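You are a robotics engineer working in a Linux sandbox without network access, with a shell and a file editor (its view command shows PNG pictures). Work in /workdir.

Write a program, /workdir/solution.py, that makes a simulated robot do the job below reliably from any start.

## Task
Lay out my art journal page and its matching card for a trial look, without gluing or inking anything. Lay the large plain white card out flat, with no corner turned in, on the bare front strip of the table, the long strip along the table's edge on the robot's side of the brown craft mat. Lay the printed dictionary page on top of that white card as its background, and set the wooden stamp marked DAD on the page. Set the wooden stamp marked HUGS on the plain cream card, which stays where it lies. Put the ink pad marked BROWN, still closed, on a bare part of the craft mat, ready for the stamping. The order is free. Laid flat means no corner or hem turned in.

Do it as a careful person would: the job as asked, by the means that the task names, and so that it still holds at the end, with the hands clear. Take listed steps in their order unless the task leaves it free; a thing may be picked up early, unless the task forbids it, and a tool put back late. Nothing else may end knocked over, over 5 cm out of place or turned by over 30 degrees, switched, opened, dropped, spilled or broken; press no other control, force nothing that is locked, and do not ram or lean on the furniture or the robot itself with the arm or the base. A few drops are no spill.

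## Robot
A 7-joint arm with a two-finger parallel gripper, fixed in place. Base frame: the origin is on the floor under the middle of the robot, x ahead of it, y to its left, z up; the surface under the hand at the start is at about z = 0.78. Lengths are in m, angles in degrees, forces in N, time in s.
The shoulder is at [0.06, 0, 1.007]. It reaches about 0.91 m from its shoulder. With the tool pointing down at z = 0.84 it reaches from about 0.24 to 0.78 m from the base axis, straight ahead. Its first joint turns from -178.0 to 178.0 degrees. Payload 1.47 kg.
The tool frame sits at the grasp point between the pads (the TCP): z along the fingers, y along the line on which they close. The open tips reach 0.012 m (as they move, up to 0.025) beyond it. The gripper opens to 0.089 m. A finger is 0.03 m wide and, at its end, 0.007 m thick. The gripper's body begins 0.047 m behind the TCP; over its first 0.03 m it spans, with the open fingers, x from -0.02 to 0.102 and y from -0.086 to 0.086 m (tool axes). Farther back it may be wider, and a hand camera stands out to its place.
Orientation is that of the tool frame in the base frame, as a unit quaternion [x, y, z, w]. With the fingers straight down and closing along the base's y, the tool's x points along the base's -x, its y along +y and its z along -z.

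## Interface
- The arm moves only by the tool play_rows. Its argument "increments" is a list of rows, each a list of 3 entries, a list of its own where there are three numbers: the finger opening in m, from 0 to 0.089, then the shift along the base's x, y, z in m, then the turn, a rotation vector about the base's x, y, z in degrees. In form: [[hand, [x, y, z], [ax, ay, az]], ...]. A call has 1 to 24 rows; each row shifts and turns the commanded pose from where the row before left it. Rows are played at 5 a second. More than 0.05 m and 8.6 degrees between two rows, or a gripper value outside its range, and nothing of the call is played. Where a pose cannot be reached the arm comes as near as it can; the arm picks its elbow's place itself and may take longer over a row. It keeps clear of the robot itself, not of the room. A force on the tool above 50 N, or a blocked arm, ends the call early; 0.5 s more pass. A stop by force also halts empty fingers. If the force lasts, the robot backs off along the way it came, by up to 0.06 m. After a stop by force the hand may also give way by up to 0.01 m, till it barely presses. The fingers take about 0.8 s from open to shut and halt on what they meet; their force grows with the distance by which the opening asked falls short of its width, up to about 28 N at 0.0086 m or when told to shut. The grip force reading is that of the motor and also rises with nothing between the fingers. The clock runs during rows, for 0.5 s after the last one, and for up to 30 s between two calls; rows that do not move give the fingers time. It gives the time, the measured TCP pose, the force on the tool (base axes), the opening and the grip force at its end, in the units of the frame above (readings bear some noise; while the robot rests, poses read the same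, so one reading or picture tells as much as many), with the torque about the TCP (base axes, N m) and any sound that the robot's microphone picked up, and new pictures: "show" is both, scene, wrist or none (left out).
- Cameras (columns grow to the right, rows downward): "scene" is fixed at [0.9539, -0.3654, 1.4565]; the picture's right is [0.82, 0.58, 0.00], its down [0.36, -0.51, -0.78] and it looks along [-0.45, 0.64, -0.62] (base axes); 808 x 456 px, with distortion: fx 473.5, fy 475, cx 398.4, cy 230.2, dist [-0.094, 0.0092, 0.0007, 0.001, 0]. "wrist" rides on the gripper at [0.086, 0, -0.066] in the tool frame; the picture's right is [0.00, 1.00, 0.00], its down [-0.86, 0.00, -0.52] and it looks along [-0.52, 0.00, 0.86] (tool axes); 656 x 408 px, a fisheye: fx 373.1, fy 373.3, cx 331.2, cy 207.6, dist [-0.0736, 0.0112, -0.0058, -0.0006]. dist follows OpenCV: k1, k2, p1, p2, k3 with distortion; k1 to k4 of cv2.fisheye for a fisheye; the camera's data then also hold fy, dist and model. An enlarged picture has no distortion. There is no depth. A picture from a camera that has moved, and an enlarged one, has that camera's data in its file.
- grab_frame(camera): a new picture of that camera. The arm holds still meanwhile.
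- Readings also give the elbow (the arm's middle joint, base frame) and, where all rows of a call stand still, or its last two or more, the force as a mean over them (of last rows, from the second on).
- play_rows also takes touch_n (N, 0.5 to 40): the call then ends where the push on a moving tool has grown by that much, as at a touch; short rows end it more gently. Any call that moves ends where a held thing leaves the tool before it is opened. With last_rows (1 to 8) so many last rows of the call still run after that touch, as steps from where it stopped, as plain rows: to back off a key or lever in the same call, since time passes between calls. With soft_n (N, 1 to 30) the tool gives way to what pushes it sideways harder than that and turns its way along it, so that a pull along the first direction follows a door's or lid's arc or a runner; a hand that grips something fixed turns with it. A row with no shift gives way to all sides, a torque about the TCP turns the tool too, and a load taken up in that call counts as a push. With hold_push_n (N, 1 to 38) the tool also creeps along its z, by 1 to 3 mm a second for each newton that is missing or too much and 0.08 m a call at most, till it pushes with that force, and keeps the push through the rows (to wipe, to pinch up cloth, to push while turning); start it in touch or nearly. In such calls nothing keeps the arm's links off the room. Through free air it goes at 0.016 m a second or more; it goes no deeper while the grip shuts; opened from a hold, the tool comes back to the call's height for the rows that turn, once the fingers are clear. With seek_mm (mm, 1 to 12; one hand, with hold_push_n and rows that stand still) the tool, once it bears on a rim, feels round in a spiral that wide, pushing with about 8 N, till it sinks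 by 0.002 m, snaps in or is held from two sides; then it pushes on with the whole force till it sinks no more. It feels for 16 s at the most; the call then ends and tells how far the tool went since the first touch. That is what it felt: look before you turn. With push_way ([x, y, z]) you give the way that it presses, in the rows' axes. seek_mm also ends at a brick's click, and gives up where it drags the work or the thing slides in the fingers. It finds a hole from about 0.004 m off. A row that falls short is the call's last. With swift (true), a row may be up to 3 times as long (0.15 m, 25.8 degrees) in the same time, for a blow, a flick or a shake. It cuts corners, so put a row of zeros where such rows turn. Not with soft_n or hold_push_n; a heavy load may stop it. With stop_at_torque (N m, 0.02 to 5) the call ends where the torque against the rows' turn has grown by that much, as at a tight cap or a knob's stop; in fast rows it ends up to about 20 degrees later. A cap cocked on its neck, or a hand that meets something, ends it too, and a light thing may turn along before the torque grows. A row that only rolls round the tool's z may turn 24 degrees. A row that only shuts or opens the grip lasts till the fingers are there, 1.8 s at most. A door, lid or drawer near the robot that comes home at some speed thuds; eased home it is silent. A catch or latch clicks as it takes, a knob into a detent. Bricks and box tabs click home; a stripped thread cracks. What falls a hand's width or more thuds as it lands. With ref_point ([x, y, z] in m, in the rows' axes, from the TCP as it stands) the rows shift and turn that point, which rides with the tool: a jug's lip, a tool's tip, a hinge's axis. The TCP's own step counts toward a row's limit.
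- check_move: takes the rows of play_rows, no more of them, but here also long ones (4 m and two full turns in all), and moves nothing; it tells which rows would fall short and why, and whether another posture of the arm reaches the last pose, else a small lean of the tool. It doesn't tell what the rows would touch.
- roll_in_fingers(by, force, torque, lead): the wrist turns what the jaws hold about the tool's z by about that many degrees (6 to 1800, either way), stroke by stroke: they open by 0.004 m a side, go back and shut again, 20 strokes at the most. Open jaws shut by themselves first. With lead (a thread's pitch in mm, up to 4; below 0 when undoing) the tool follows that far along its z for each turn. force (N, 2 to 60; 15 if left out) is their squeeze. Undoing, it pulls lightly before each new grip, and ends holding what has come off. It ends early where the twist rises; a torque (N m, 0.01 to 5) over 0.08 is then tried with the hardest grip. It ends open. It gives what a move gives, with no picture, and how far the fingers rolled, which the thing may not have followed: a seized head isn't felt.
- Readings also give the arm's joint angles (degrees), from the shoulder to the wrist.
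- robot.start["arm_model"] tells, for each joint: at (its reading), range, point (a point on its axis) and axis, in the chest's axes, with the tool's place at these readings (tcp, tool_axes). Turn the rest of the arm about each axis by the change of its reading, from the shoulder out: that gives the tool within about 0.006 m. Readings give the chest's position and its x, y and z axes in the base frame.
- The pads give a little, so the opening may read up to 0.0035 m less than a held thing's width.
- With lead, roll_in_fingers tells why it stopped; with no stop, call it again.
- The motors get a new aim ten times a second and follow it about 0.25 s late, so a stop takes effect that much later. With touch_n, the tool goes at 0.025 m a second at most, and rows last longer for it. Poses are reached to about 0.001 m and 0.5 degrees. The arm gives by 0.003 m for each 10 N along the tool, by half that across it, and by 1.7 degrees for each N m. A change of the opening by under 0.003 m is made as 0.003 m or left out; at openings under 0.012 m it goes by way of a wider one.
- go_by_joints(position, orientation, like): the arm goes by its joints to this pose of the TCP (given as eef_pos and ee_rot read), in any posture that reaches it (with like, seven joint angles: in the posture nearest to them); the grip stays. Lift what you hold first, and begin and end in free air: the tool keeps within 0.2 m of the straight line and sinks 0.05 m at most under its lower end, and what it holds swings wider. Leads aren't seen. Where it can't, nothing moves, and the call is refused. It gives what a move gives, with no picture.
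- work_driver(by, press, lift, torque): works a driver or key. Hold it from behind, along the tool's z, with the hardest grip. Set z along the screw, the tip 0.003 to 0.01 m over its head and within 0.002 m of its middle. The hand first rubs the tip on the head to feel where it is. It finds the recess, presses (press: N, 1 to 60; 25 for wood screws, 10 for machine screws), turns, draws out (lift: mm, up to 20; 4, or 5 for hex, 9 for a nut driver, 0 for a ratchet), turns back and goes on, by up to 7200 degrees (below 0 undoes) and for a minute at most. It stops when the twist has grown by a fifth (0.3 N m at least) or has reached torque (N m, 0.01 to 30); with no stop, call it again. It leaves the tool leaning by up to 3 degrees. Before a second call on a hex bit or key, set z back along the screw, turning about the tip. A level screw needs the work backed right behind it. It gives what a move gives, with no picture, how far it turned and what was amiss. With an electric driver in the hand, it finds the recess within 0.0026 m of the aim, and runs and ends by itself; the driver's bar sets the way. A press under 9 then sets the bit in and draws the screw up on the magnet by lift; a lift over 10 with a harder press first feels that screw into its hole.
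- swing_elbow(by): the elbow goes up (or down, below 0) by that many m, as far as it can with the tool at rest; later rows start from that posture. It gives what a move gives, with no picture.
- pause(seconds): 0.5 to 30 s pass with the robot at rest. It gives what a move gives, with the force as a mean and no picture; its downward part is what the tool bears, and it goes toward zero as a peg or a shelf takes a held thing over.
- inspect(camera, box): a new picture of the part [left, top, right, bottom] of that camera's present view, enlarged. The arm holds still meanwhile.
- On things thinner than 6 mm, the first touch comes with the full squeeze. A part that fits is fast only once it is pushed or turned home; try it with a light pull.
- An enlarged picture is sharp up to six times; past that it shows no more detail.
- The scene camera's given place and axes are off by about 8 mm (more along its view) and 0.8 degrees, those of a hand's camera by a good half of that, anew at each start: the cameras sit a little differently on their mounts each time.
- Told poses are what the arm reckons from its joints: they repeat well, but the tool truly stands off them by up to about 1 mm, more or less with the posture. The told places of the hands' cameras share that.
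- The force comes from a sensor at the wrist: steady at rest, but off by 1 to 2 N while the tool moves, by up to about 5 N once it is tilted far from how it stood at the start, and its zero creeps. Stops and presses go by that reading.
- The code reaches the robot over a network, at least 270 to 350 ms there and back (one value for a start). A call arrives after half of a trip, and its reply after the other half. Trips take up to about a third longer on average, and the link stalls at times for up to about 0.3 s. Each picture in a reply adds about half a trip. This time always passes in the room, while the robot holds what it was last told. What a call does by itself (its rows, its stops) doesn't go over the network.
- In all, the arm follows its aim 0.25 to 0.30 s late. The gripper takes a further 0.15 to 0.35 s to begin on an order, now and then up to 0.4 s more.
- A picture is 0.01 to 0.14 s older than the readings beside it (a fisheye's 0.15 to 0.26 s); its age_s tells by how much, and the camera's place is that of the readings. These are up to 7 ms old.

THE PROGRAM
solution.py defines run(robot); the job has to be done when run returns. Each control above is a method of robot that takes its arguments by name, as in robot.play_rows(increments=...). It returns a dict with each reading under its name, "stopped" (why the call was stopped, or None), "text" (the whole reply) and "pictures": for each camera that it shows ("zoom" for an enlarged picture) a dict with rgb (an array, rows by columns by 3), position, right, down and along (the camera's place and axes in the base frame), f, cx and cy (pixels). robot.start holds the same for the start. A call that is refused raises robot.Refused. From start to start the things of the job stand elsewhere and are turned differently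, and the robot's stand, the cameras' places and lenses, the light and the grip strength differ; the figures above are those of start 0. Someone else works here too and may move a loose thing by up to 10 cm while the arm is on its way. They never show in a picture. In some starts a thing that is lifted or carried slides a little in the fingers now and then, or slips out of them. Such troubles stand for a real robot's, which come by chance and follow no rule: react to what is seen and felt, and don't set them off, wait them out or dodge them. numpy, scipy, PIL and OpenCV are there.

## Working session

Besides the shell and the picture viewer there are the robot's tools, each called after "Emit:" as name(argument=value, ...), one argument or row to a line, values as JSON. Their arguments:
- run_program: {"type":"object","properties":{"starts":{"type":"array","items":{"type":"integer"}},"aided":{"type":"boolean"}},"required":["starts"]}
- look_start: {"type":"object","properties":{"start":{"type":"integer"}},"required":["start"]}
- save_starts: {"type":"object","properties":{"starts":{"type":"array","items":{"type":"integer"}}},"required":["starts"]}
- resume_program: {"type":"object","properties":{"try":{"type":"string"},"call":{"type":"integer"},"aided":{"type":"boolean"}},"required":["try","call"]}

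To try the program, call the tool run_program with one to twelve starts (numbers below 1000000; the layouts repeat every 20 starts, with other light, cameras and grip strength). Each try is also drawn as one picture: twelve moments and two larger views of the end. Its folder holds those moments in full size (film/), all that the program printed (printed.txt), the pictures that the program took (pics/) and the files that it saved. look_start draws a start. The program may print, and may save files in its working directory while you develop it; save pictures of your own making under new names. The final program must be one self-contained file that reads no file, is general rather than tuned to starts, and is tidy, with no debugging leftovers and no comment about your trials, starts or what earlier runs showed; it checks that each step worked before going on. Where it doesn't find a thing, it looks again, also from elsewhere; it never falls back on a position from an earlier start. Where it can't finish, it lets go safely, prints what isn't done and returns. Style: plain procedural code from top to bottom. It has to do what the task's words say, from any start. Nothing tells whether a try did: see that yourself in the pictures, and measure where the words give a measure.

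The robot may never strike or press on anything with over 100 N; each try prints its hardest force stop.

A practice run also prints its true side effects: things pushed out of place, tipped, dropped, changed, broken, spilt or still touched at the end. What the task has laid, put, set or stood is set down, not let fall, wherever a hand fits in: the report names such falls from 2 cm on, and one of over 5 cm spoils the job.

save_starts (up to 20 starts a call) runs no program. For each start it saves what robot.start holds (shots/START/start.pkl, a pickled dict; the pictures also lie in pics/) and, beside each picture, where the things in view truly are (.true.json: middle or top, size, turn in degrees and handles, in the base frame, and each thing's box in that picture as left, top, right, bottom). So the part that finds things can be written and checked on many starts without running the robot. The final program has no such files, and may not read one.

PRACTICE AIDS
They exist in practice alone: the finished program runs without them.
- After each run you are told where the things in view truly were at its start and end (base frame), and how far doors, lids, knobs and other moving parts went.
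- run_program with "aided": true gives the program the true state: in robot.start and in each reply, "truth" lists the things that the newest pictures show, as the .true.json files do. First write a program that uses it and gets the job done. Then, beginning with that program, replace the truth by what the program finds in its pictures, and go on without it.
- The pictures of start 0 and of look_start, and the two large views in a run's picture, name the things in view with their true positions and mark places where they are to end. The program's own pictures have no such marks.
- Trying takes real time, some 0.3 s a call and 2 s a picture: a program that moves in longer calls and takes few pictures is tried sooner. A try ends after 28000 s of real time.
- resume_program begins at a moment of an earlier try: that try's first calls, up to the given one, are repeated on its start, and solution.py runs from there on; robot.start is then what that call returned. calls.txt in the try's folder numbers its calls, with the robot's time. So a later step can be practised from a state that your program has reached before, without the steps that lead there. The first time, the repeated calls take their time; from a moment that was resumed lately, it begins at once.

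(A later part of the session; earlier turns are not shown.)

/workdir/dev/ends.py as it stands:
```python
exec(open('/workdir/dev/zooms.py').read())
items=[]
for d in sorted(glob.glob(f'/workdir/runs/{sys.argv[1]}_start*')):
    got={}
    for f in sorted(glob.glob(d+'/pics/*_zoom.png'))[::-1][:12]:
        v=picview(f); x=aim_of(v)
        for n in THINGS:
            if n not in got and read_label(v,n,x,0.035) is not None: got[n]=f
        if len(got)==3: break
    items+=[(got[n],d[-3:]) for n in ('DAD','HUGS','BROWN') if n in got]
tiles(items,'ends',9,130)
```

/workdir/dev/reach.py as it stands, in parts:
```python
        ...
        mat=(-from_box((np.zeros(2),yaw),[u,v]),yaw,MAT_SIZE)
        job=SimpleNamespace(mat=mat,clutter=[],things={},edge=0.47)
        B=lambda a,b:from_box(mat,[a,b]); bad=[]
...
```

Emit:
run_program(
  starts=[601,602,604,606,607,609,610,614,615,616,617,620],
)

```text
start 601: the program ran to its end; ended at 374 s after 203 calls; force stops 0; side effects: none; picture: runs/017_start601/film.png
truly, at the start (base frame, m): white journal card middle [0.51, 0.594, 0.781], its own corners [[0.388, 0.577, 0.781], [0.482, 0.474, 0.781], [0.632, 0.611, 0.781], [0.537, 0.714, 0.781]], 100% lying open; table front strip top [0.325, 0.325, 0.78], turned -45.0 degrees; dictionary page middle [0.604, 0.537, 0.781], its own corners [[0.482, 0.504, 0.781], [0.606, 0.41, 0.783], [0.726, 0.571, 0.783], [0.604, 0.664, 0.781]], 100% lying open; rubber stamp middle [0.08, 0.606, 0.793], turned -28.0 degrees; rubber stamp middle [0.829, 0.181, 0.793], turned -118.0 degrees; cream card panel middle [0.658, 0.503, 0.781], its own corners [[0.581, 0.442, 0.781], [0.687, 0.409, 0.781], [0.736, 0.563, 0.781], [0.63, 0.597, 0.781]], 100%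 lying open; ink pad middle [0.588, 0.169, 0.788], turned 111.0 degrees; craft mat top [0.544, 0.587, 0.78], turned -45.0 degrees; brown ink pad lid middle [0.588, 0.169, 0.798], turned to -0.0 degrees (shut 0.0, open 105.0); marker middle [0.695, 0.383, 0.787], turned -28.0 degrees
truly, at the end (base frame, m): white journal card middle [0.328, 0.333, 0.78], its own corners [[0.306, 0.455, 0.78], [0.207, 0.356, 0.781], [0.35, 0.212, 0.78], [0.449, 0.311, 0.78]], 100% lying open; table front strip top [0.325, 0.325, 0.78], turned -45.0 degrees; dictionary page middle [0.323, 0.329, 0.781], its own corners [[0.305, 0.455, 0.781], [0.196, 0.344, 0.783], [0.341, 0.205, 0.783], [0.449, 0.314, 0.781]], 100% lying open; rubber stamp middle [0.324, 0.331, 0.793], turned -68.0 degrees; rubber stamp middle [0.659, 0.503, 0.794], turned -110.0 degrees; cream card panel middle [0.659, 0.503, 0.781], its own corners [[0.581, 0.442, 0.781], [0.687, 0.409, 0.781], [0.736, 0.564, 0.781], [0.63, 0.597, 0.781]], 100% lying open; ink pad middle [0.49, 0.546, 0.789], turned 157.0 degrees; craft mat top [0.544, 0.587, 0.78], turned -45.0 degrees; brown ink pad lid middle [0.49, 0.546, 0.798], turned to -0.0 degrees (shut 0.0, open 105.0); marker middle [0.695, 0.383, 0.787], turned -28.0 degrees; marker cap middle [0.723, 0.436, 0.787], turned -28.0 degrees; burnisher middle [0.291, 0.723, 0.783], turned 42.0 degrees; glue stick cap middle [0.431, 0.863, 0.863], turned -45.0 degrees; glue stick middle [0.431, 0.863, 0.823], turned -45.0 degrees
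truly, parts that move: brown ink pad lid turns from 0 (shut) to 105 (open) degrees: -0 at the start, -0 to -0 on the way, -0 at the end; screw handle turns from 0 (shut) to 360 (open) degrees: 0 at the start, 0 to 0 on the way, 0 at the end; press crank turns from 0 (shut) to 360 (open) degrees: -0 at the start, -0 to -0 on the way, -0 at the end; blue ink pad lid turns from 0 (shut) to 105 (open) degrees: -0 at the start, -0 to -0 on the way, -0 at the end; press platen slides from 0 (shut) to 41 (open) mm: 0 at the start, 0 to 0 on the way, 0 at the end; embossing folder turns from 0 (shut) to 97 (open) degrees: -0 at the start, -0 to -0 on the way, -0 at the end; press carriage slides from 0 (shut) to 265 (open) mm: -0 at the start, -0 to -0 on the way, -0 at the end
HUGS slipped out of the fingers.
DAD slipped out of the fingers.
The trial layout is done.

start 602: the program ran to its end; ended at 382 s after 214 calls; force stops 0; side effects: none; picture: runs/017_start602/film.png
truly, at the start (base frame, m): white journal card middle [0.51, 0.523, 0.781], its own corners [[0.388, 0.506, 0.781], [0.482, 0.403, 0.781], [0.632, 0.54, 0.781], [0.537, 0.643, 0.781]], 100% lying open; table front strip top [0.325, 0.255, 0.78], turned -45.0 degrees; dictionary page middle [0.604, 0.467, 0.781], its own corners [[0.482, 0.433, 0.781], [0.606, 0.339, 0.783], [0.726, 0.501, 0.783], [0.604, 0.593, 0.781]], 100% lying open; rubber stamp middle [0.32, 0.359, 0.793], turned -160.0 degrees; rubber stamp middle [0.778, 0.099, 0.793], turned 175.0 degrees; cream card panel middle [0.659, 0.432, 0.781], its own corners [[0.581, 0.372, 0.781], [0.687, 0.338, 0.781], [0.736, 0.493, 0.781], [0.63, 0.526, 0.781]], 100% lying open; ink pad middle [0.611, 0.031, 0.788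], turned -10.0 degrees; craft mat top [0.544, 0.516, 0.78], turned -45.0 degrees; brown ink pad lid middle [0.611, 0.031, 0.798], turned to -0.0 degrees (shut 0.0, open 105.0); marker middle [0.695, 0.313, 0.787], turned -28.0 degrees; marker cap middle [0.723, 0.366, 0.787], turned -28.0 degrees
truly, at the end (base frame, m): white journal card middle [0.329, 0.265, 0.78], its own corners [[0.305, 0.386, 0.78], [0.207, 0.287, 0.781], [0.352, 0.145, 0.78], [0.45, 0.244, 0.78]], 100% lying open; table front strip top [0.325, 0.255, 0.78], turned -45.0 degrees; dictionary page middle [0.325, 0.261, 0.781], its own corners [[0.306, 0.386, 0.781], [0.198, 0.275, 0.783], [0.343, 0.136, 0.783], [0.45, 0.246, 0.781]], 100% lying open; rubber stamp middle [0.325, 0.263, 0.793], turned -165.0 degrees; rubber stamp middle [0.659, 0.432, 0.794], turned -159.0 degrees; cream card panel middle [0.659, 0.432, 0.781], its own corners [[0.582, 0.372, 0.781], [0.688, 0.338, 0.781], [0.736, 0.493, 0.781], [0.63, 0.526, 0.781]], 100% lying open; ink pad middle [0.49, 0.474, 0.789], turned 33.0 degrees; craft mat top [0.544, 0.516, 0.78], turned -45.0 degrees; brown ink pad lid middle [0.49, 0.474, 0.798], turned to -0.0 degrees (shut 0.0, open 105.0); marker middle [0.695, 0.313, 0.787], turned -28.0 degrees; burnisher middle [0.291, 0.653, 0.783], turned 42.0 degrees; marker cap middle [0.723, 0.366, 0.787], turned -28.0 degrees; glue stick cap middle [0.431, 0.792, 0.863], turned -45.0 degrees; glue stick middle [0.431, 0.792, 0.823], turned -45.0 degrees
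truly, parts that move: brown ink pad lid turns from 0 (shut) to 105 (open) degrees: -0 at the start, -0 to -0 on the way, -0 at the end; screw handle turns from 0 (shut) to 360 (open) degrees: 0 at the start, 0 to 0 on the way, 0 at the end; press crank turns from 0 (shut) to 360 (open) degrees: -0 at the start, -0 to -0 on the way, -0 at the end; blue ink pad lid turns from 0 (shut) to 105 (open) degrees: -0 at the start, -0 to -0 on the way, -0 at the end; embossing folder turns from 0 (shut) to 97 (open) degrees: -0 at the start, -0 to -0 on the way, -0 at the end; press carriage slides from 0 (shut) to 265 (open) mm: -0 at the start, -0 to -0 on the way, -0 at the end; press platen slides from 0 (shut) to 41 (open) mm: 0 at the start, 0 to 0 on the way, 0 at the end
DAD slipped out of the fingers.
HUGS slipped out of the fingers.
The trial layout is done.

start 604: the program ran to its end; ended at 299 s after 163 calls; force stops 0; side effects: none; picture: runs/017_start604/film.png
truly, at the start (base frame, m): white journal card middle [0.404, 0.558, 0.781], its own corners [[0.282, 0.541, 0.781], [0.376, 0.438, 0.781], [0.526, 0.576, 0.781], [0.431, 0.679, 0.781]], 100% lying open; table front strip top [0.219, 0.29, 0.78], turned -45.0 degrees; dictionary page middle [0.498, 0.502, 0.781], its own corners [[0.376, 0.469, 0.781], [0.5, 0.375, 0.783], [0.62, 0.536, 0.783], [0.498, 0.629, 0.781]], 100% lying open; rubber stamp middle [0.116, 0.488, 0.793], turned -27.0 degrees; rubber stamp middle [0.567, 0.207, 0.793], turned -45.0 degrees; cream card panel middle [0.552, 0.468, 0.781], its own corners [[0.475, 0.407, 0.781], [0.581, 0.374, 0.781], [0.63, 0.528, 0.781], [0.524, 0.562, 0.781]], 100% lying open; ink pad middle [0.361, 0.124, 0.788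], turned 171.0 degrees; craft mat top [0.438, 0.552, 0.78], turned -45.0 degrees; brown ink pad lid middle [0.361, 0.124, 0.798], turned to -0.0 degrees (shut 0.0, open 105.0); marker middle [0.589, 0.348, 0.787], turned -28.0 degrees; marker cap middle [0.617, 0.401, 0.787], turned -28.0 degrees
truly, at the end (base frame, m): white journal card middle [0.221, 0.303, 0.78], its own corners [[0.198, 0.424, 0.78], [0.1, 0.325, 0.781], [0.245, 0.182, 0.78], [0.343, 0.282, 0.78]], 100% lying open; table front strip top [0.219, 0.29, 0.78], turned -45.0 degrees; dictionary page middle [0.216, 0.3, 0.781], its own corners [[0.198, 0.425, 0.781], [0.089, 0.314, 0.783], [0.235, 0.175, 0.783], [0.342, 0.285, 0.781]], 100% lying open; rubber stamp middle [0.219, 0.301, 0.793], turned -43.0 degrees; rubber stamp middle [0.553, 0.468, 0.794], turned -16.0 degrees; cream card panel middle [0.553, 0.468, 0.781], its own corners [[0.475, 0.407, 0.781], [0.581, 0.374, 0.781], [0.63, 0.528, 0.781], [0.524, 0.562, 0.781]], 100% lying open; ink pad middle [0.385, 0.511, 0.789], turned -153.0 degrees; craft mat top [0.438, 0.552, 0.78], turned -45.0 degrees; brown ink pad lid middle [0.385, 0.511, 0.798], turned to -0.0 degrees (shut 0.0, open 105.0); marker middle [0.589, 0.348, 0.787], turned -28.0 degrees; marker cap middle [0.617, 0.401, 0.787], turned -28.0 degrees; burnisher middle [0.185, 0.688, 0.783], turned 42.0 degrees; glue stick cap middle [0.325, 0.827, 0.863], turned -45.0 degrees; glue stick middle [0.325, 0.827, 0.823], turned -45.0 degrees
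truly, parts that move: brown ink pad lid turns from 0 (shut) to 105 (open) degrees: -0 at the start, -0 to -0 on the way, -0 at the end; screw handle turns from 0 (shut) to 360 (open) degrees: 0 at the start, 0 to 0 on the way, 0 at the end; press crank turns from 0 (shut) to 360 (open) degrees: -0 at the start, -0 to -0 on the way, -0 at the end; blue ink pad lid turns from 0 (shut) to 105 (open) degrees: -0 at the start, -0 to -0 on the way, -0 at the end; press carriage slides from 0 (shut) to 265 (open) mm: -0 at the start, -0 to -0 on the way, -0 at the end
The trial layout is done.

start 606: the program ran to its end; ended at 325 s after 176 calls; force stops 0; side effects: none; picture: runs/017_start606/film.png
truly, at the start (base frame, m): white journal card middle [0.404, 0.558, 0.781], its own corners [[0.282, 0.541, 0.781], [0.376, 0.438, 0.781], [0.526, 0.576, 0.781], [0.431, 0.679, 0.781]], 100% lying open; table front strip top [0.219, 0.29, 0.78], turned -45.0 degrees; dictionary page middle [0.498, 0.502, 0.781], its own corners [[0.376, 0.469, 0.781], [0.5, 0.375, 0.783], [0.62, 0.536, 0.783], [0.498, 0.629, 0.781]], 100% lying open; rubber stamp middle [0.015, 0.555, 0.793], turned 72.0 degrees; rubber stamp middle [0.67, 0.088, 0.793], turned 37.0 degrees; cream card panel middle [0.552, 0.468, 0.781], its own corners [[0.475, 0.407, 0.781], [0.581, 0.374, 0.781], [0.63, 0.528, 0.781], [0.524, 0.562, 0.781]], 100% lying open; ink pad middle [0.332, 0.088, 0.788], turned -35.0 degrees; craft mat top [0.438, 0.552, 0.78], turned -45.0 degrees; brown ink pad lid middle [0.332, 0.088, 0.798], turned to -0.0 degrees (shut 0.0, open 105.0); marker middle [0.589, 0.348, 0.787], turned -28.0 degrees; marker cap middle [0.617, 0.401, 0.787], turned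 -28.0 degrees
truly, at the end (base frame, m): white journal card middle [0.221, 0.304, 0.78], its own corners [[0.194, 0.424, 0.78], [0.099, 0.322, 0.781], [0.247, 0.183, 0.78], [0.343, 0.285, 0.78]], 100% lying open; table front strip top [0.219, 0.29, 0.78], turned -45.0 degrees; dictionary page middle [0.216, 0.299, 0.781], its own corners [[0.196, 0.424, 0.781], [0.089, 0.311, 0.783], [0.236, 0.174, 0.783], [0.342, 0.286, 0.781]], 100% lying open; rubber stamp middle [0.217, 0.301, 0.793], turned 32.0 degrees; rubber stamp middle [0.553, 0.468, 0.794], turned 59.0 degrees; cream card panel middle [0.552, 0.468, 0.781], its own corners [[0.475, 0.407, 0.781], [0.581, 0.374, 0.781], [0.63, 0.528, 0.781], [0.524, 0.561, 0.781]], 100% lying open; ink pad middle [0.383, 0.51, 0.789], turned -3.0 degrees; craft mat top [0.438, 0.552, 0.78], turned -45.0 degrees; brown ink pad lid middle [0.383, 0.51, 0.798], turned to -0.0 degrees (shut 0.0, open 105.0)
truly, parts that move: brown ink pad lid turns from 0 (shut) to 105 (open) degrees: -0 at the start, -0 to -0 on the way, -0 at the end; screw handle turns from 0 (shut) to 360 (open) degrees: 0 at the start, 0 to 0 on the way, 0 at the end; press crank turns from 0 (shut) to 360 (open) degrees: -0 at the start, -0 to -0 on the way, -0 at the end; blue ink pad lid turns from 0 (shut) to 105 (open) degrees: -0 at the start, -0 to -0 on the way, -0 at the end; press platen slides from 0 (shut) to 41 (open) mm: 0 at the start, 0 to 0 on the way, 0 at the end
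BROWN slipped out of the fingers.
The trial layout is done.

start 607: the program ran to its end; ended at 294 s after 162 calls; force stops 0; side effects: none; picture: runs/017_start607/film.png
truly, at the start (base frame, m): white journal card middle [0.681, 0.109, 0.781], its own corners [[0.582, 0.183, 0.781], [0.576, 0.044, 0.781], [0.779, 0.035, 0.781], [0.785, 0.175, 0.781]], 100% lying open; table front strip top [0.36, 0.05, 0.78], turned -90.0 degrees; dictionary page middle [0.707, 0.002, 0.781], its own corners [[0.597, 0.065, 0.781], [0.618, -0.089, 0.783], [0.817, -0.06, 0.783], [0.797, 0.092, 0.781]], 100% lying open; rubber stamp middle [0.281, 0.453, 0.793], turned 84.0 degrees; rubber stamp middle [0.614, -0.378, 0.793], turned -172.0 degrees; cream card panel middle [0.721, -0.06, 0.781], its own corners [[0.624, -0.048, 0.781], [0.675, -0.147, 0.781], [0.819, -0.072, 0.781], [0.768, 0.026, 0.781]], 100% lying open; ink pad middle [0.382, -0.367, 0.788], turned 95.0 degrees; craft mat top [0.7, 0.08, 0.78], turned -90.0 degrees; burnisher middle [0.618, 0.355, 0.783], turned -3.0 degrees; glue stick cap middle [0.815, 0.355, 0.863], turned -90.0 degrees; embossing folder middle [0.695, 0.528, 0.819], turned to -0.0 degrees (shut 0.0, open 97.0); glue stick middle [0.815, 0.355, 0.823], turned -90.0 degrees; press carriage middle [0.695, 0.535, 0.81], slid to -0.0 (shut 0.0, open 0.265); press crank middle [0.569, 0.67, 0.891], turned to -0.0 degrees (shut 0.0, open 360.0)
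truly, at the end (base frame, m): white journal card middle [0.367, 0.059, 0.78], its own corners [[0.434, 0.162, 0.78], [0.294, 0.159, 0.781], [0.299, -0.044, 0.78], [0.439, -0.041, 0.78]], 100% lying open; table front strip top [0.36, 0.05, 0.78], turned -90.0 degrees; dictionary page middle [0.356, 0.058, 0.781], its own corners [[0.434, 0.159, 0.781], [0.278, 0.159, 0.783], [0.28, -0.042, 0.783], [0.433, -0.042, 0.781]], 100% lying open; rubber stamp middle [0.362, 0.062, 0.793], turned 26.0 degrees; rubber stamp middle [0.721, -0.062, 0.794], turned -140.0 degrees; cream card panel middle [0.722, -0.058, 0.781], its own corners [[0.624, -0.048, 0.781], [0.676, -0.146, 0.781], [0.819, -0.069, 0.781], [0.767, 0.029, 0.781]], 100% lying open; ink pad middle [0.629, 0.088, 0.789], turned 159.0 degrees; craft mat top [0.7, 0.08, 0.78], turned -90.0 degrees; brown ink pad lid middle [0.629, 0.088, 0.798], turned to -0.0 degrees (shut 0.0, open 105.0); marker middle [0.663, -0.171, 0.787], turned -73.0 degrees; marker cap middle [0.72, -0.153, 0.787], turned -73.0 degrees; burnisher middle [0.618, 0.355, 0.783], turned -3.0 degrees; glue stick cap middle [0.815, 0.355, 0.863], turned -90.0 degrees; glue stick middle [0.815, 0.355, 0.823], turned -90.0 degrees
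truly, parts that move: embossing folder turns from 0 (shut) to 97 (open) degrees: -0 at the start, -0 to -0 on the way, -0 at the end; press carriage slides from 0 (shut) to 265 (open) mm: -0 at the start, -0 to -0 on the way, -0 at the end; press crank turns from 0 (shut) to 360 (open) degrees: -0 at the start, -0 to -0 on the way, -0 at the end; brown ink pad lid turns from 0 (shut) to 105 (open) degrees: -0 at the start, -0 to 0.5 on the way, -0 at the end; screw handle turns from 0 (shut) to 360 (open) degrees: 0 at the start, 0 to 0 on the way, 0 at the end; blue ink pad lid turns from 0 (shut) to 105 (open) degrees: -0 at the start, -0 to -0 on the way, -0 at the end; press platen slides from 0 (shut) to 41 (open) mm: 0 at the start, 0 to 0 on the way, 0 at the end
The trial layout is done.

start 609: the program ran to its end; ended at 388 s after 222 calls; force stops 0; side effects: none; picture: runs/017_start609/film.png
truly, at the start (base frame, m): white journal card middle [0.475, 0.559, 0.781], its own corners [[0.353, 0.541, 0.781], [0.447, 0.438, 0.781], [0.597, 0.576, 0.781], [0.502, 0.679, 0.781]], 100% lying open; table front strip top [0.29, 0.29, 0.78], turned -45.0 degrees; dictionary page middle [0.569, 0.502, 0.781], its own corners [[0.447, 0.469, 0.781], [0.571, 0.375, 0.783], [0.691, 0.536, 0.783], [0.569, 0.629, 0.781]], 100% lying open; rubber stamp middle [0.213, 0.456, 0.793], turned 135.0 degrees; rubber stamp middle [0.694, 0.196, 0.793], turned 133.0 degrees; cream card panel middle [0.623, 0.468, 0.781], its own corners [[0.546, 0.407, 0.781], [0.652, 0.374, 0.781], [0.701, 0.528, 0.781], [0.595, 0.562, 0.781]], 100% lying open; ink pad middle [0.456, 0.069, 0.788], turned 30.0 degrees; craft mat top [0.509, 0.552, 0.78],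 turned -45.0 degrees; brown ink pad lid middle [0.456, 0.069, 0.798], turned to -0.0 degrees (shut 0.0, open 105.0)
truly, at the end (base frame, m): white journal card middle [0.293, 0.301, 0.78], its own corners [[0.269, 0.422, 0.78], [0.172, 0.322, 0.781], [0.316, 0.18, 0.78], [0.414, 0.279, 0.78]], 100% lying open; table front strip top [0.29, 0.29, 0.78], turned -45.0 degrees; dictionary page middle [0.284, 0.293, 0.781], its own corners [[0.267, 0.419, 0.781], [0.158, 0.308, 0.783], [0.302, 0.168, 0.783], [0.41, 0.277, 0.781]], 100% lying open; rubber stamp middle [0.287, 0.295, 0.793], turned 112.0 degrees; rubber stamp middle [0.623, 0.468, 0.794], turned -155.0 degrees; cream card panel middle [0.623, 0.468, 0.781], its own corners [[0.546, 0.407, 0.781], [0.652, 0.374, 0.781], [0.701, 0.528, 0.781], [0.595, 0.562, 0.781]], 100% lying open; ink pad middle [0.454, 0.512, 0.789], turned 67.0 degrees; craft mat top [0.509, 0.552, 0.78], turned -45.0 degrees; brown ink pad lid middle [0.454, 0.512, 0.798], turned to -0.0 degrees (shut 0.0, open 105.0); marker middle [0.66, 0.348, 0.787], turned -28.0 degrees; marker cap middle [0.688, 0.401, 0.787], turned -28.0 degrees; burnisher middle [0.256, 0.688, 0.783], turned 42.0 degrees; glue stick cap middle [0.396, 0.827, 0.863], turned -45.0 degrees; glue stick middle [0.396, 0.827, 0.823], turned -45.0 degrees
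truly, parts that move: brown ink pad lid turns from 0 (shut) to 105 (open) degrees: -0 at the start, -0 to -0 on the way, -0 at the end; screw handle turns from 0 (shut) to 360 (open) degrees: 0 at the start, 0 to 0 on the way, 0 at the end; press crank turns from 0 (shut) to 360 (open) degrees: -0 at the start, -0 to -0 on the way, -0 at the end; blue ink pad lid turns from 0 (shut) to 105 (open) degrees: -0 at the start, -0 to -0 on the way, -0 at the end; embossing folder turns from 0 (shut) to 97 (open) degrees: -0 at the start, -0 to -0 on the way, -0 at the end; press carriage slides from 0 (shut) to 265 (open) mm: -0 at the start, -0 to -0 on the way, -0 at the end; press platen slides from 0 (shut) to 41 (open) mm: 0 at the start, 0 to 0 on the way, 0 at the end
DAD slipped out of the fingers.
HUGS slipped out of the fingers.
DAD slipped out of the fingers.
The trial layout is done.

start 610: the program ran to its end; ended at 355 s after 185 calls; force stops 0; side effects: none; picture: runs/017_start610/film.png
truly, at the start (base frame, m): white journal card middle [0.439, 0.523, 0.781], its own corners [[0.317, 0.506, 0.781], [0.412, 0.403, 0.781], [0.561, 0.54, 0.781], [0.467, 0.643, 0.781]], 100% lying open; table front strip top [0.254, 0.255, 0.78], turned -45.0 degrees; dictionary page middle [0.534, 0.467, 0.781], its own corners [[0.412, 0.433, 0.781], [0.535, 0.339, 0.783], [0.655, 0.501, 0.783], [0.533, 0.593, 0.781]], 100% lying open; rubber stamp middle [0.227, 0.34, 0.793], turned -158.0 degrees; rubber stamp middle [0.559, 0.14, 0.793], turned 49.0 degrees; cream card panel middle [0.588, 0.432, 0.781], its own corners [[0.51, 0.372, 0.781], [0.616, 0.338, 0.781], [0.665, 0.493, 0.781], [0.559, 0.526, 0.781]], 100% lying open; ink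 pad middle [0.635, 0.021, 0.788], turned -162.0 degrees; craft mat top [0.474, 0.516, 0.78], turned -45.0 degrees; brown ink pad lid middle [0.635, 0.021, 0.798], turned to -0.0 degrees (shut 0.0, open 105.0); marker middle [0.625, 0.313, 0.787], turned -28.0 degrees
truly, at the end (base frame, m): white journal card middle [0.254, 0.274, 0.78], its own corners [[0.221, 0.392, 0.78], [0.131, 0.285, 0.781], [0.287, 0.155, 0.78], [0.376, 0.262, 0.78]], 100% lying open; table front strip top [0.254, 0.255, 0.78], turned -45.0 degrees; dictionary page middle [0.25, 0.263, 0.781], its own corners [[0.231, 0.388, 0.781], [0.123, 0.277, 0.783], [0.269, 0.138, 0.783], [0.376, 0.249, 0.781]], 100% lying open; rubber stamp middle [0.253, 0.268, 0.793], turned -171.0 degrees; rubber stamp middle [0.587, 0.433, 0.794], turned 69.0 degrees; cream card panel middle [0.588, 0.432, 0.781], its own corners [[0.51, 0.371, 0.781], [0.616, 0.338, 0.781], [0.665, 0.492, 0.781], [0.56, 0.526, 0.781]], 100% lying open; ink pad middle [0.418, 0.476, 0.789], turned -112.0 degrees; craft mat top [0.474, 0.516, 0.78], turned -45.0 degrees; brown ink pad lid middle [0.418, 0.476, 0.798], turned to -0.0 degrees (shut 0.0, open 105.0)
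truly, parts that move: brown ink pad lid turns from 0 (shut) to 105 (open) degrees: -0 at the start, -0 to 0.1 on the way, -0 at the end; screw handle turns from 0 (shut) to 360 (open) degrees: 0 at the start, 0 to 0 on the way, 0 at the end; press platen slides from 0 (shut) to 41 (open) mm: 0 at the start, 0 to 0 on the way, 0 at the end; press crank turns from 0 (shut) to 360 (open) degrees: -0 at the start, -0 to -0 on the way, -0 at the end; blue ink pad lid turns from 0 (shut) to 105 (open) degrees: -0 at the start, -0 to -0 on the way, -0 at the end
The trial layout is done.

start 614: the program ran to its end; ended at 345 s after 181 calls; force stops 0; side effects: none; picture: runs/017_start614/film.png
truly, at the start (base frame, m): white journal card middle [0.475, 0.488, 0.781], its own corners [[0.353, 0.471, 0.781], [0.447, 0.368, 0.781], [0.597, 0.505, 0.781], [0.502, 0.608, 0.781]], 100% lying open; table front strip top [0.29, 0.219, 0.78], turned -45.0 degrees; dictionary page middle [0.569, 0.431, 0.781], its own corners [[0.447, 0.398, 0.781], [0.571, 0.304, 0.783], [0.691, 0.465, 0.783], [0.569, 0.558, 0.781]], 100% lying open; rubber stamp middle [0.112, 0.456, 0.793], turned 122.0 degrees; rubber stamp middle [0.593, 0.123, 0.793], turned 19.0 degrees; cream card panel middle [0.623, 0.397, 0.781], its own corners [[0.546, 0.336, 0.781], [0.652, 0.303, 0.781], [0.701, 0.457, 0.781], [0.595, 0.491, 0.781]], 100% lying open; ink pad middle [0.645, -0.185, 0.788], turned 98.0 degrees; craft mat top [0.509, 0.481, 0.78], turned -45.0 degrees; brown ink pad lid middle [0.645, -0.185, 0.798], turned to -0.0 degrees (shut 0.0, open 105.0)
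truly, at the end (base frame, m): white journal card middle [0.293, 0.228, 0.78], its own corners [[0.27, 0.349, 0.78], [0.172, 0.25, 0.781], [0.316, 0.107, 0.78], [0.414, 0.207, 0.78]], 100% lying open; table front strip top [0.29, 0.219, 0.78], turned -45.0 degrees; dictionary page middle [0.284, 0.22, 0.781], its own corners [[0.266, 0.346, 0.781], [0.157, 0.234, 0.783], [0.303, 0.096, 0.783], [0.41, 0.206, 0.781]], 100% lying open; rubber stamp middle [0.283, 0.22, 0.793], turned 89.0 degrees; rubber stamp middle [0.625, 0.4, 0.794], turned 36.0 degrees; cream card panel middle [0.623, 0.397, 0.781], its own corners [[0.546, 0.336, 0.781], [0.652, 0.303, 0.781], [0.7, 0.457, 0.781], [0.595, 0.491, 0.781]], 100% lying open; ink pad middle [0.455, 0.44, 0.789], turned 168.0 degrees; craft mat top [0.509, 0.481, 0.78], turned -45.0 degrees; brown ink pad lid middle [0.455, 0.44, 0.798], turned to -0.0 degrees (shut 0.0, open 105.0)
truly, parts that move: brown ink pad lid turns from 0 (shut) to 105 (open) degrees: -0 at the start, -0 to 0.1 on the way, -0 at the end; screw handle turns from 0 (shut) to 360 (open) degrees: 0 at the start, 0 to 0 on the way, 0 at the end; press crank turns from 0 (shut) to 360 (open) degrees: -0 at the start, -0 to -0 on the way, -0 at the end; blue ink pad lid turns from 0 (shut) to 105 (open) degrees: -0 at the start, -0 to -0 on the way, -0 at the end; press platen slides from 0 (shut) to 41 (open) mm: 0 at the start, 0 to 0 on the way, 0 at the end; embossing folder turns from 0 (shut) to 97 (open) degrees: -0 at the start, -0 to -0 on the way, -0 at the end; press carriage slides from 0 (shut) to 265 (open) mm: -0 at the start, -0 to -0 on the way, -0 at the end; press roller turns from 0 (shut) to 360 (open) degrees: -0 at the start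, -0 to -0 on the way, -0 at the end
BROWN slipped out of the fingers.
The trial layout is done.

start 615: the program ran to its end; ended at 386 s after 212 calls; force stops 0; side effects: none; picture: runs/017_start615/film.png
truly, at the start (base frame, m): white journal card middle [0.475, 0.488, 0.781], its own corners [[0.353, 0.471, 0.781], [0.447, 0.368, 0.781], [0.597, 0.505, 0.781], [0.502, 0.608, 0.781]], 100% lying open; table front strip top [0.29, 0.219, 0.78], turned -45.0 degrees; dictionary page middle [0.569, 0.431, 0.781], its own corners [[0.447, 0.398, 0.781], [0.571, 0.304, 0.783], [0.691, 0.465, 0.783], [0.569, 0.558, 0.781]], 100% lying open; rubber stamp middle [0.159, 0.339, 0.793], turned -64.0 degrees; rubber stamp middle [0.735, 0.007, 0.793], turned 3.0 degrees; cream card panel middle [0.623, 0.397, 0.781], its own corners [[0.546, 0.336, 0.781], [0.652, 0.303, 0.781], [0.701, 0.457, 0.781], [0.595, 0.491, 0.781]], 100% lying open; ink pad middle [0.535, 0.045, 0.788], turned 164.0 degrees; craft mat top [0.509, 0.481, 0.78], turned -45.0 degrees; brown ink pad lid middle [0.535, 0.045, 0.798], turned to -0.0 degrees (shut 0.0, open 105.0); marker middle [0.66, 0.277, 0.787], turned -28.0 degrees; marker cap middle [0.688, 0.33, 0.787], turned -28.0 degrees
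truly, at the end (base frame, m): white journal card middle [0.292, 0.231, 0.78], its own corners [[0.267, 0.352, 0.78], [0.17, 0.252, 0.781], [0.316, 0.111, 0.78], [0.413, 0.211, 0.78]], 100% lying open; table front strip top [0.29, 0.219, 0.78], turned -45.0 degrees; dictionary page middle [0.283, 0.223, 0.781], its own corners [[0.265, 0.349, 0.781], [0.157, 0.238, 0.783], [0.301, 0.098, 0.783], [0.409, 0.208, 0.781]], 100% lying open; rubber stamp middle [0.287, 0.228, 0.793], turned -90.0 degrees; rubber stamp middle [0.624, 0.398, 0.794], turned 35.0 degrees; cream card panel middle [0.624, 0.397, 0.781], its own corners [[0.546, 0.337, 0.781], [0.652, 0.303, 0.781], [0.701, 0.457, 0.781], [0.595, 0.491, 0.781]], 100% lying open; ink pad middle [0.453, 0.439, 0.789], turned -162.0 degrees; craft mat top [0.509, 0.481, 0.78], turned -45.0 degrees; brown ink pad lid middle [0.453, 0.439, 0.798], turned to -0.0 degrees (shut 0.0, open 105.0); marker middle [0.66, 0.277, 0.787], turned -28.0 degrees; burnisher middle [0.256, 0.617, 0.783], turned 42.0 degrees; marker cap middle [0.688, 0.33, 0.787], turned -28.0 degrees; glue stick cap middle [0.396, 0.757, 0.863], turned -45.0 degrees; glue stick middle [0.396, 0.757, 0.823], turned -45.0 degrees
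truly, parts that move: brown ink pad lid turns from 0 (shut) to 105 (open) degrees: -0 at the start, -0 to -0 on the way, -0 at the end; screw handle turns from 0 (shut) to 360 (open) degrees: 0 at the start, 0 to 0 on the way, 0 at the end; press crank turns from 0 (shut) to 360 (open) degrees: -0 at the start, -0 to -0 on the way, -0 at the end; blue ink pad lid turns from 0 (shut) to 105 (open) degrees: -0 at the start, -0 to -0 on the way, -0 at the end; press platen slides from 0 (shut) to 41 (open) mm: 0 at the start, 0 to 0 on the way, 0 at the end; press carriage slides from 0 (shut) to 265 (open) mm: -0 at the start, -0 to -0 on the way, -0 at the end
HUGS slipped out of the fingers.
The trial layout is done.

start 616: the program ran to its end; ended at 445 s after 247 calls; force stops 0; side effects: none; picture: runs/017_start616/film.png
truly, at the start (base frame, m): white journal card middle [0.475, 0.629, 0.781], its own corners [[0.352, 0.612, 0.781], [0.447, 0.509, 0.781], [0.597, 0.646, 0.781], [0.502, 0.749, 0.781]], 100% lying open; table front strip top [0.29, 0.361, 0.78], turned -45.0 degrees; dictionary page middle [0.569, 0.573, 0.781], its own corners [[0.447, 0.539, 0.781], [0.571, 0.445, 0.783], [0.691, 0.607, 0.783], [0.568, 0.699, 0.781]], 100% lying open; rubber stamp middle [0.189, 0.354, 0.793], turned 120.0 degrees; rubber stamp middle [0.711, 0.228, 0.793], turned 169.0 degrees; cream card panel middle [0.623, 0.538, 0.781], its own corners [[0.546, 0.478, 0.781], [0.652, 0.444, 0.781], [0.7, 0.599, 0.781], [0.595, 0.632, 0.781]], 100% lying open; ink pad middle [0.427, 0.361, 0.788], turned 40.0 degrees; craft mat top [0.509, 0.622, 0.78], turned -45.0 degrees; brown ink pad lid middle [0.427, 0.361, 0.798], turned to -0.0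 degrees (shut 0.0, open 105.0)
truly, at the end (base frame, m): white journal card middle [0.289, 0.371, 0.78], its own corners [[0.267, 0.492, 0.78], [0.168, 0.393, 0.781], [0.312, 0.25, 0.78], [0.41, 0.349, 0.78]], 100% lying open; table front strip top [0.29, 0.361, 0.78], turned -45.0 degrees; dictionary page middle [0.284, 0.368, 0.781], its own corners [[0.266, 0.493, 0.781], [0.157, 0.382, 0.783], [0.302, 0.243, 0.783], [0.409, 0.352, 0.781]], 100% lying open; rubber stamp middle [0.286, 0.37, 0.793], turned 104.0 degrees; rubber stamp middle [0.624, 0.538, 0.794], turned -166.0 degrees; cream card panel middle [0.624, 0.539, 0.781], its own corners [[0.547, 0.478, 0.781], [0.653, 0.445, 0.781], [0.701, 0.6, 0.781], [0.595, 0.633, 0.781]], 100% lying open; ink pad middle [0.454, 0.581, 0.789], turned 56.0 degrees; craft mat top [0.509, 0.622, 0.78], turned -45.0 degrees; brown ink pad lid middle [0.454, 0.581, 0.798], turned to -0.0 degrees (shut 0.0, open 105.0); marker middle [0.66, 0.419, 0.787], turned -28.0 degrees; marker cap middle [0.688, 0.472, 0.787], turned -28.0 degrees; burnisher middle [0.256, 0.759, 0.783], turned 42.0 degrees; glue stick cap middle [0.396, 0.898, 0.863], turned -45.0 degrees; glue stick middle [0.396, 0.898, 0.823], turned -45.0 degrees
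truly, parts that move: brown ink pad lid turns from 0 (shut) to 105 (open) degrees: -0 at the start, -0 to -0 on the way, -0 at the end; screw handle turns from 0 (shut) to 360 (open) degrees: 0 at the start, 0 to 0 on the way, 0 at the end; press crank turns from 0 (shut) to 360 (open) degrees: -0 at the start, -0 to -0 on the way, -0 at the end; blue ink pad lid turns from 0 (shut) to 105 (open) degrees: -0 at the start, -0 to -0 on the way, -0 at the end; embossing folder turns from 0 (shut) to 97 (open) degrees: -0 at the start, -0 to -0 on the way, -0 at the end; press carriage slides from 0 (shut) to 265 (open) mm: -0 at the start, -0 to -0 on the way, -0 at the end; press platen slides from 0 (shut) to 41 (open) mm: 0 at the start, 0 to 0 on the way, 0 at the end
The trial layout is done.

start 617: the program ran to its end; ended at 333 s after 176 calls; force stops 0; side effects: none; picture: runs/017_start617/film.png
truly, at the start (base frame, m): white journal card middle [0.475, 0.559, 0.781], its own corners [[0.353, 0.541, 0.781], [0.447, 0.438, 0.781], [0.597, 0.576, 0.781], [0.502, 0.679, 0.781]], 100% lying open; table front strip top [0.29, 0.29, 0.78], turned -45.0 degrees; dictionary page middle [0.569, 0.502, 0.781], its own corners [[0.447, 0.469, 0.781], [0.571, 0.375, 0.783], [0.691, 0.536, 0.783], [0.569, 0.629, 0.781]], 100% lying open; rubber stamp middle [0.0, 0.525, 0.793], turned 28.0 degrees; rubber stamp middle [0.751, 0.034, 0.793], turned -97.0 degrees; cream card panel middle [0.623, 0.468, 0.781], its own corners [[0.546, 0.407, 0.781], [0.652, 0.374, 0.781], [0.701, 0.528, 0.781], [0.595, 0.562, 0.781]], 100% lying open; ink pad middle [0.581, -0.102, 0.788], turned -30.0 degrees; craft mat top [0.509, 0.552, 0.78], turned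 -45.0 degrees; brown ink pad lid middle [0.581, -0.102, 0.798], turned to -0.0 degrees (shut 0.0, open 105.0)
truly, at the end (base frame, m): white journal card middle [0.292, 0.299, 0.78], its own corners [[0.268, 0.42, 0.78], [0.171, 0.321, 0.781], [0.316, 0.179, 0.78], [0.413, 0.278, 0.78]], 100% lying open; table front strip top [0.29, 0.29, 0.78], turned -45.0 degrees; dictionary page middle [0.287, 0.296, 0.781], its own corners [[0.269, 0.421, 0.781], [0.161, 0.31, 0.783], [0.305, 0.171, 0.783], [0.413, 0.28, 0.781]], 100% lying open; rubber stamp middle [0.29, 0.295, 0.793], turned -23.0 degrees; rubber stamp middle [0.624, 0.468, 0.794], turned -95.0 degrees; cream card panel middle [0.623, 0.466, 0.781], its own corners [[0.545, 0.406, 0.781], [0.651, 0.372, 0.781], [0.7, 0.526, 0.781], [0.595, 0.56, 0.781]], 100% lying open; ink pad middle [0.447, 0.511, 0.789], turned 38.0 degrees; craft mat top [0.509, 0.552, 0.78], turned -45.0 degrees; brown ink pad lid middle [0.447, 0.511, 0.798], turned to -0.0 degrees (shut 0.0, open 105.0); marker middle [0.66, 0.348, 0.787], turned -28.0 degrees; burnisher middle [0.256, 0.688, 0.783], turned 42.0 degrees; marker cap middle [0.688, 0.401, 0.787], turned -28.0 degrees; glue stick cap middle [0.396, 0.827, 0.863], turned -45.0 degrees; glue stick middle [0.396, 0.827, 0.823], turned -45.0 degrees
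truly, parts that move: brown ink pad lid turns from 0 (shut) to 105 (open) degrees: -0 at the start, -0 to -0 on the way, -0 at the end; screw handle turns from 0 (shut) to 360 (open) degrees: 0 at the start, 0 to 0 on the way, 0 at the end; press crank turns from 0 (shut) to 360 (open) degrees: -0 at the start, -0 to -0 on the way, -0 at the end; blue ink pad lid turns from 0 (shut) to 105 (open) degrees: -0 at the start, -0 to -0 on the way, -0 at the end; press platen slides from 0 (shut) to 41 (open) mm: 0 at the start, 0 to 0 on the way, 0 at the end; embossing folder turns from 0 (shut) to 97 (open) degrees: -0 at the start, -0 to -0 on the way, -0 at the end; press carriage slides from 0 (shut) to 265 (open) mm: -0 at the start, -0 to -0 on the way, -0 at the end
BROWN slipped out of the fingers.
HUGS slipped out of the fingers.
The trial layout is done.

start 620: the program ran to its end; ended at 310 s after 165 calls; force stops 0; side effects: none; picture: runs/017_start620/film.png
truly, at the start (base frame, m): white journal card middle [0.545, 0.559, 0.781], its own corners [[0.423, 0.541, 0.781], [0.518, 0.438, 0.781], [0.667, 0.576, 0.781], [0.573, 0.679, 0.781]], 100% lying open; table front strip top [0.361, 0.29, 0.78], turned -45.0 degrees; dictionary page middle [0.64, 0.502, 0.781], its own corners [[0.518, 0.469, 0.781], [0.641, 0.375, 0.783], [0.761, 0.536, 0.783], [0.639, 0.629, 0.781]], 100% lying open; rubber stamp middle [0.304, 0.487, 0.793], turned 47.0 degrees; rubber stamp middle [0.8, 0.036, 0.793], turned 18.0 degrees; cream card panel middle [0.694, 0.468, 0.781], its own corners [[0.616, 0.407, 0.781], [0.722, 0.374, 0.781], [0.771, 0.528, 0.781], [0.665, 0.562, 0.781]], 100% lying open; ink pad middle [0.56, 0.098, 0.788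], turned -27.0 degrees; craft mat top [0.58, 0.552, 0.78], turned -45.0 degrees; brown ink pad lid middle [0.56, 0.098, 0.798], turned to -0.0 degrees (shut 0.0, open 105.0); marker middle [0.731, 0.348, 0.787], turned -28.0 degrees
truly, at the end (base frame, m): white journal card middle [0.363, 0.302, 0.78], its own corners [[0.338, 0.422, 0.78], [0.242, 0.321, 0.781], [0.389, 0.181, 0.78], [0.485, 0.282, 0.78]], 100% lying open; table front strip top [0.361, 0.29, 0.78], turned -45.0 degrees; dictionary page middle [0.359, 0.296, 0.781], its own corners [[0.34, 0.422, 0.781], [0.233, 0.31, 0.783], [0.379, 0.172, 0.783], [0.485, 0.282, 0.781]], 100% lying open; rubber stamp middle [0.361, 0.299, 0.793], turned 30.0 degrees; rubber stamp middle [0.694, 0.468, 0.794], turned 51.0 degrees; cream card panel middle [0.694, 0.466, 0.781], its own corners [[0.615, 0.407, 0.781], [0.72, 0.371, 0.781], [0.772, 0.524, 0.781], [0.667, 0.56, 0.781]], 100% lying open; ink pad middle [0.525, 0.51, 0.789], turned 2.0 degrees; craft mat top [0.58, 0.552, 0.78], turned -45.0 degrees; brown ink pad lid middle [0.525, 0.51, 0.798], turned to -0.0 degrees (shut 0.0, open 105.0)
truly, parts that move: brown ink pad lid turns from 0 (shut) to 105 (open) degrees: -0 at the start, -0 to -0 on the way, -0 at the end; screw handle turns from 0 (shut) to 360 (open) degrees: 0 at the start, 0 to 0 on the way, 0 at the end; press crank turns from 0 (shut) to 360 (open) degrees: -0 at the start, -0 to -0 on the way, -0 at the end; blue ink pad lid turns from 0 (shut) to 105 (open) degrees: -0 at the start, -0 to -0 on the way, -0 at the end; press platen slides from 0 (shut) to 41 (open) mm: 0 at the start, 0 to 0 on the way, 0 at the end; embossing folder turns from 0 (shut) to 97 (open) degrees: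 -0 at the start, -0 to -0 on the way, -0 at the end; press carriage slides from 0 (shut) to 265 (open) mm: -0 at the start, -0 to -0 on the way, -0 at the end
The trial layout is done.
```

```bash
cd /workdir; sed -i 's/edge=0.47)/edge=0.47,missed=[])/' dev/reach.py; python3 dev/reach.py | head -5; python3 dev/ends.py 017; for s in 616 620; do awk '{print $4}' runs/017_start$s/calls.txt | sort | uniq -c | tr '\n' ' '; echo; done; cmp solution.py runs/017_start620/solution.py && echo same
```

```text
-45 -0.65 ['ok', 'ok', 'ok', 'ok', 'ok']
-45 -0.7 ['ok', 'ok', 'ok', 'ok', 'ok']
-45 -0.75 ['ok', 'ok', 'ok', 'ok', 'ok']
-45 -0.8 ['ok', 'ok', 'ok', 'ok', 'ok']
-45 -0.85 ['ok', 'ok', 'ok', 'ok', 'ok']
      5 go_by_joints      42 grab_frame      30 inspect     166 play_rows       4 swing_elbow 
      3 go_by_joints      30 grab_frame      21 inspect     108 play_rows       3 swing_elbow 
same
```

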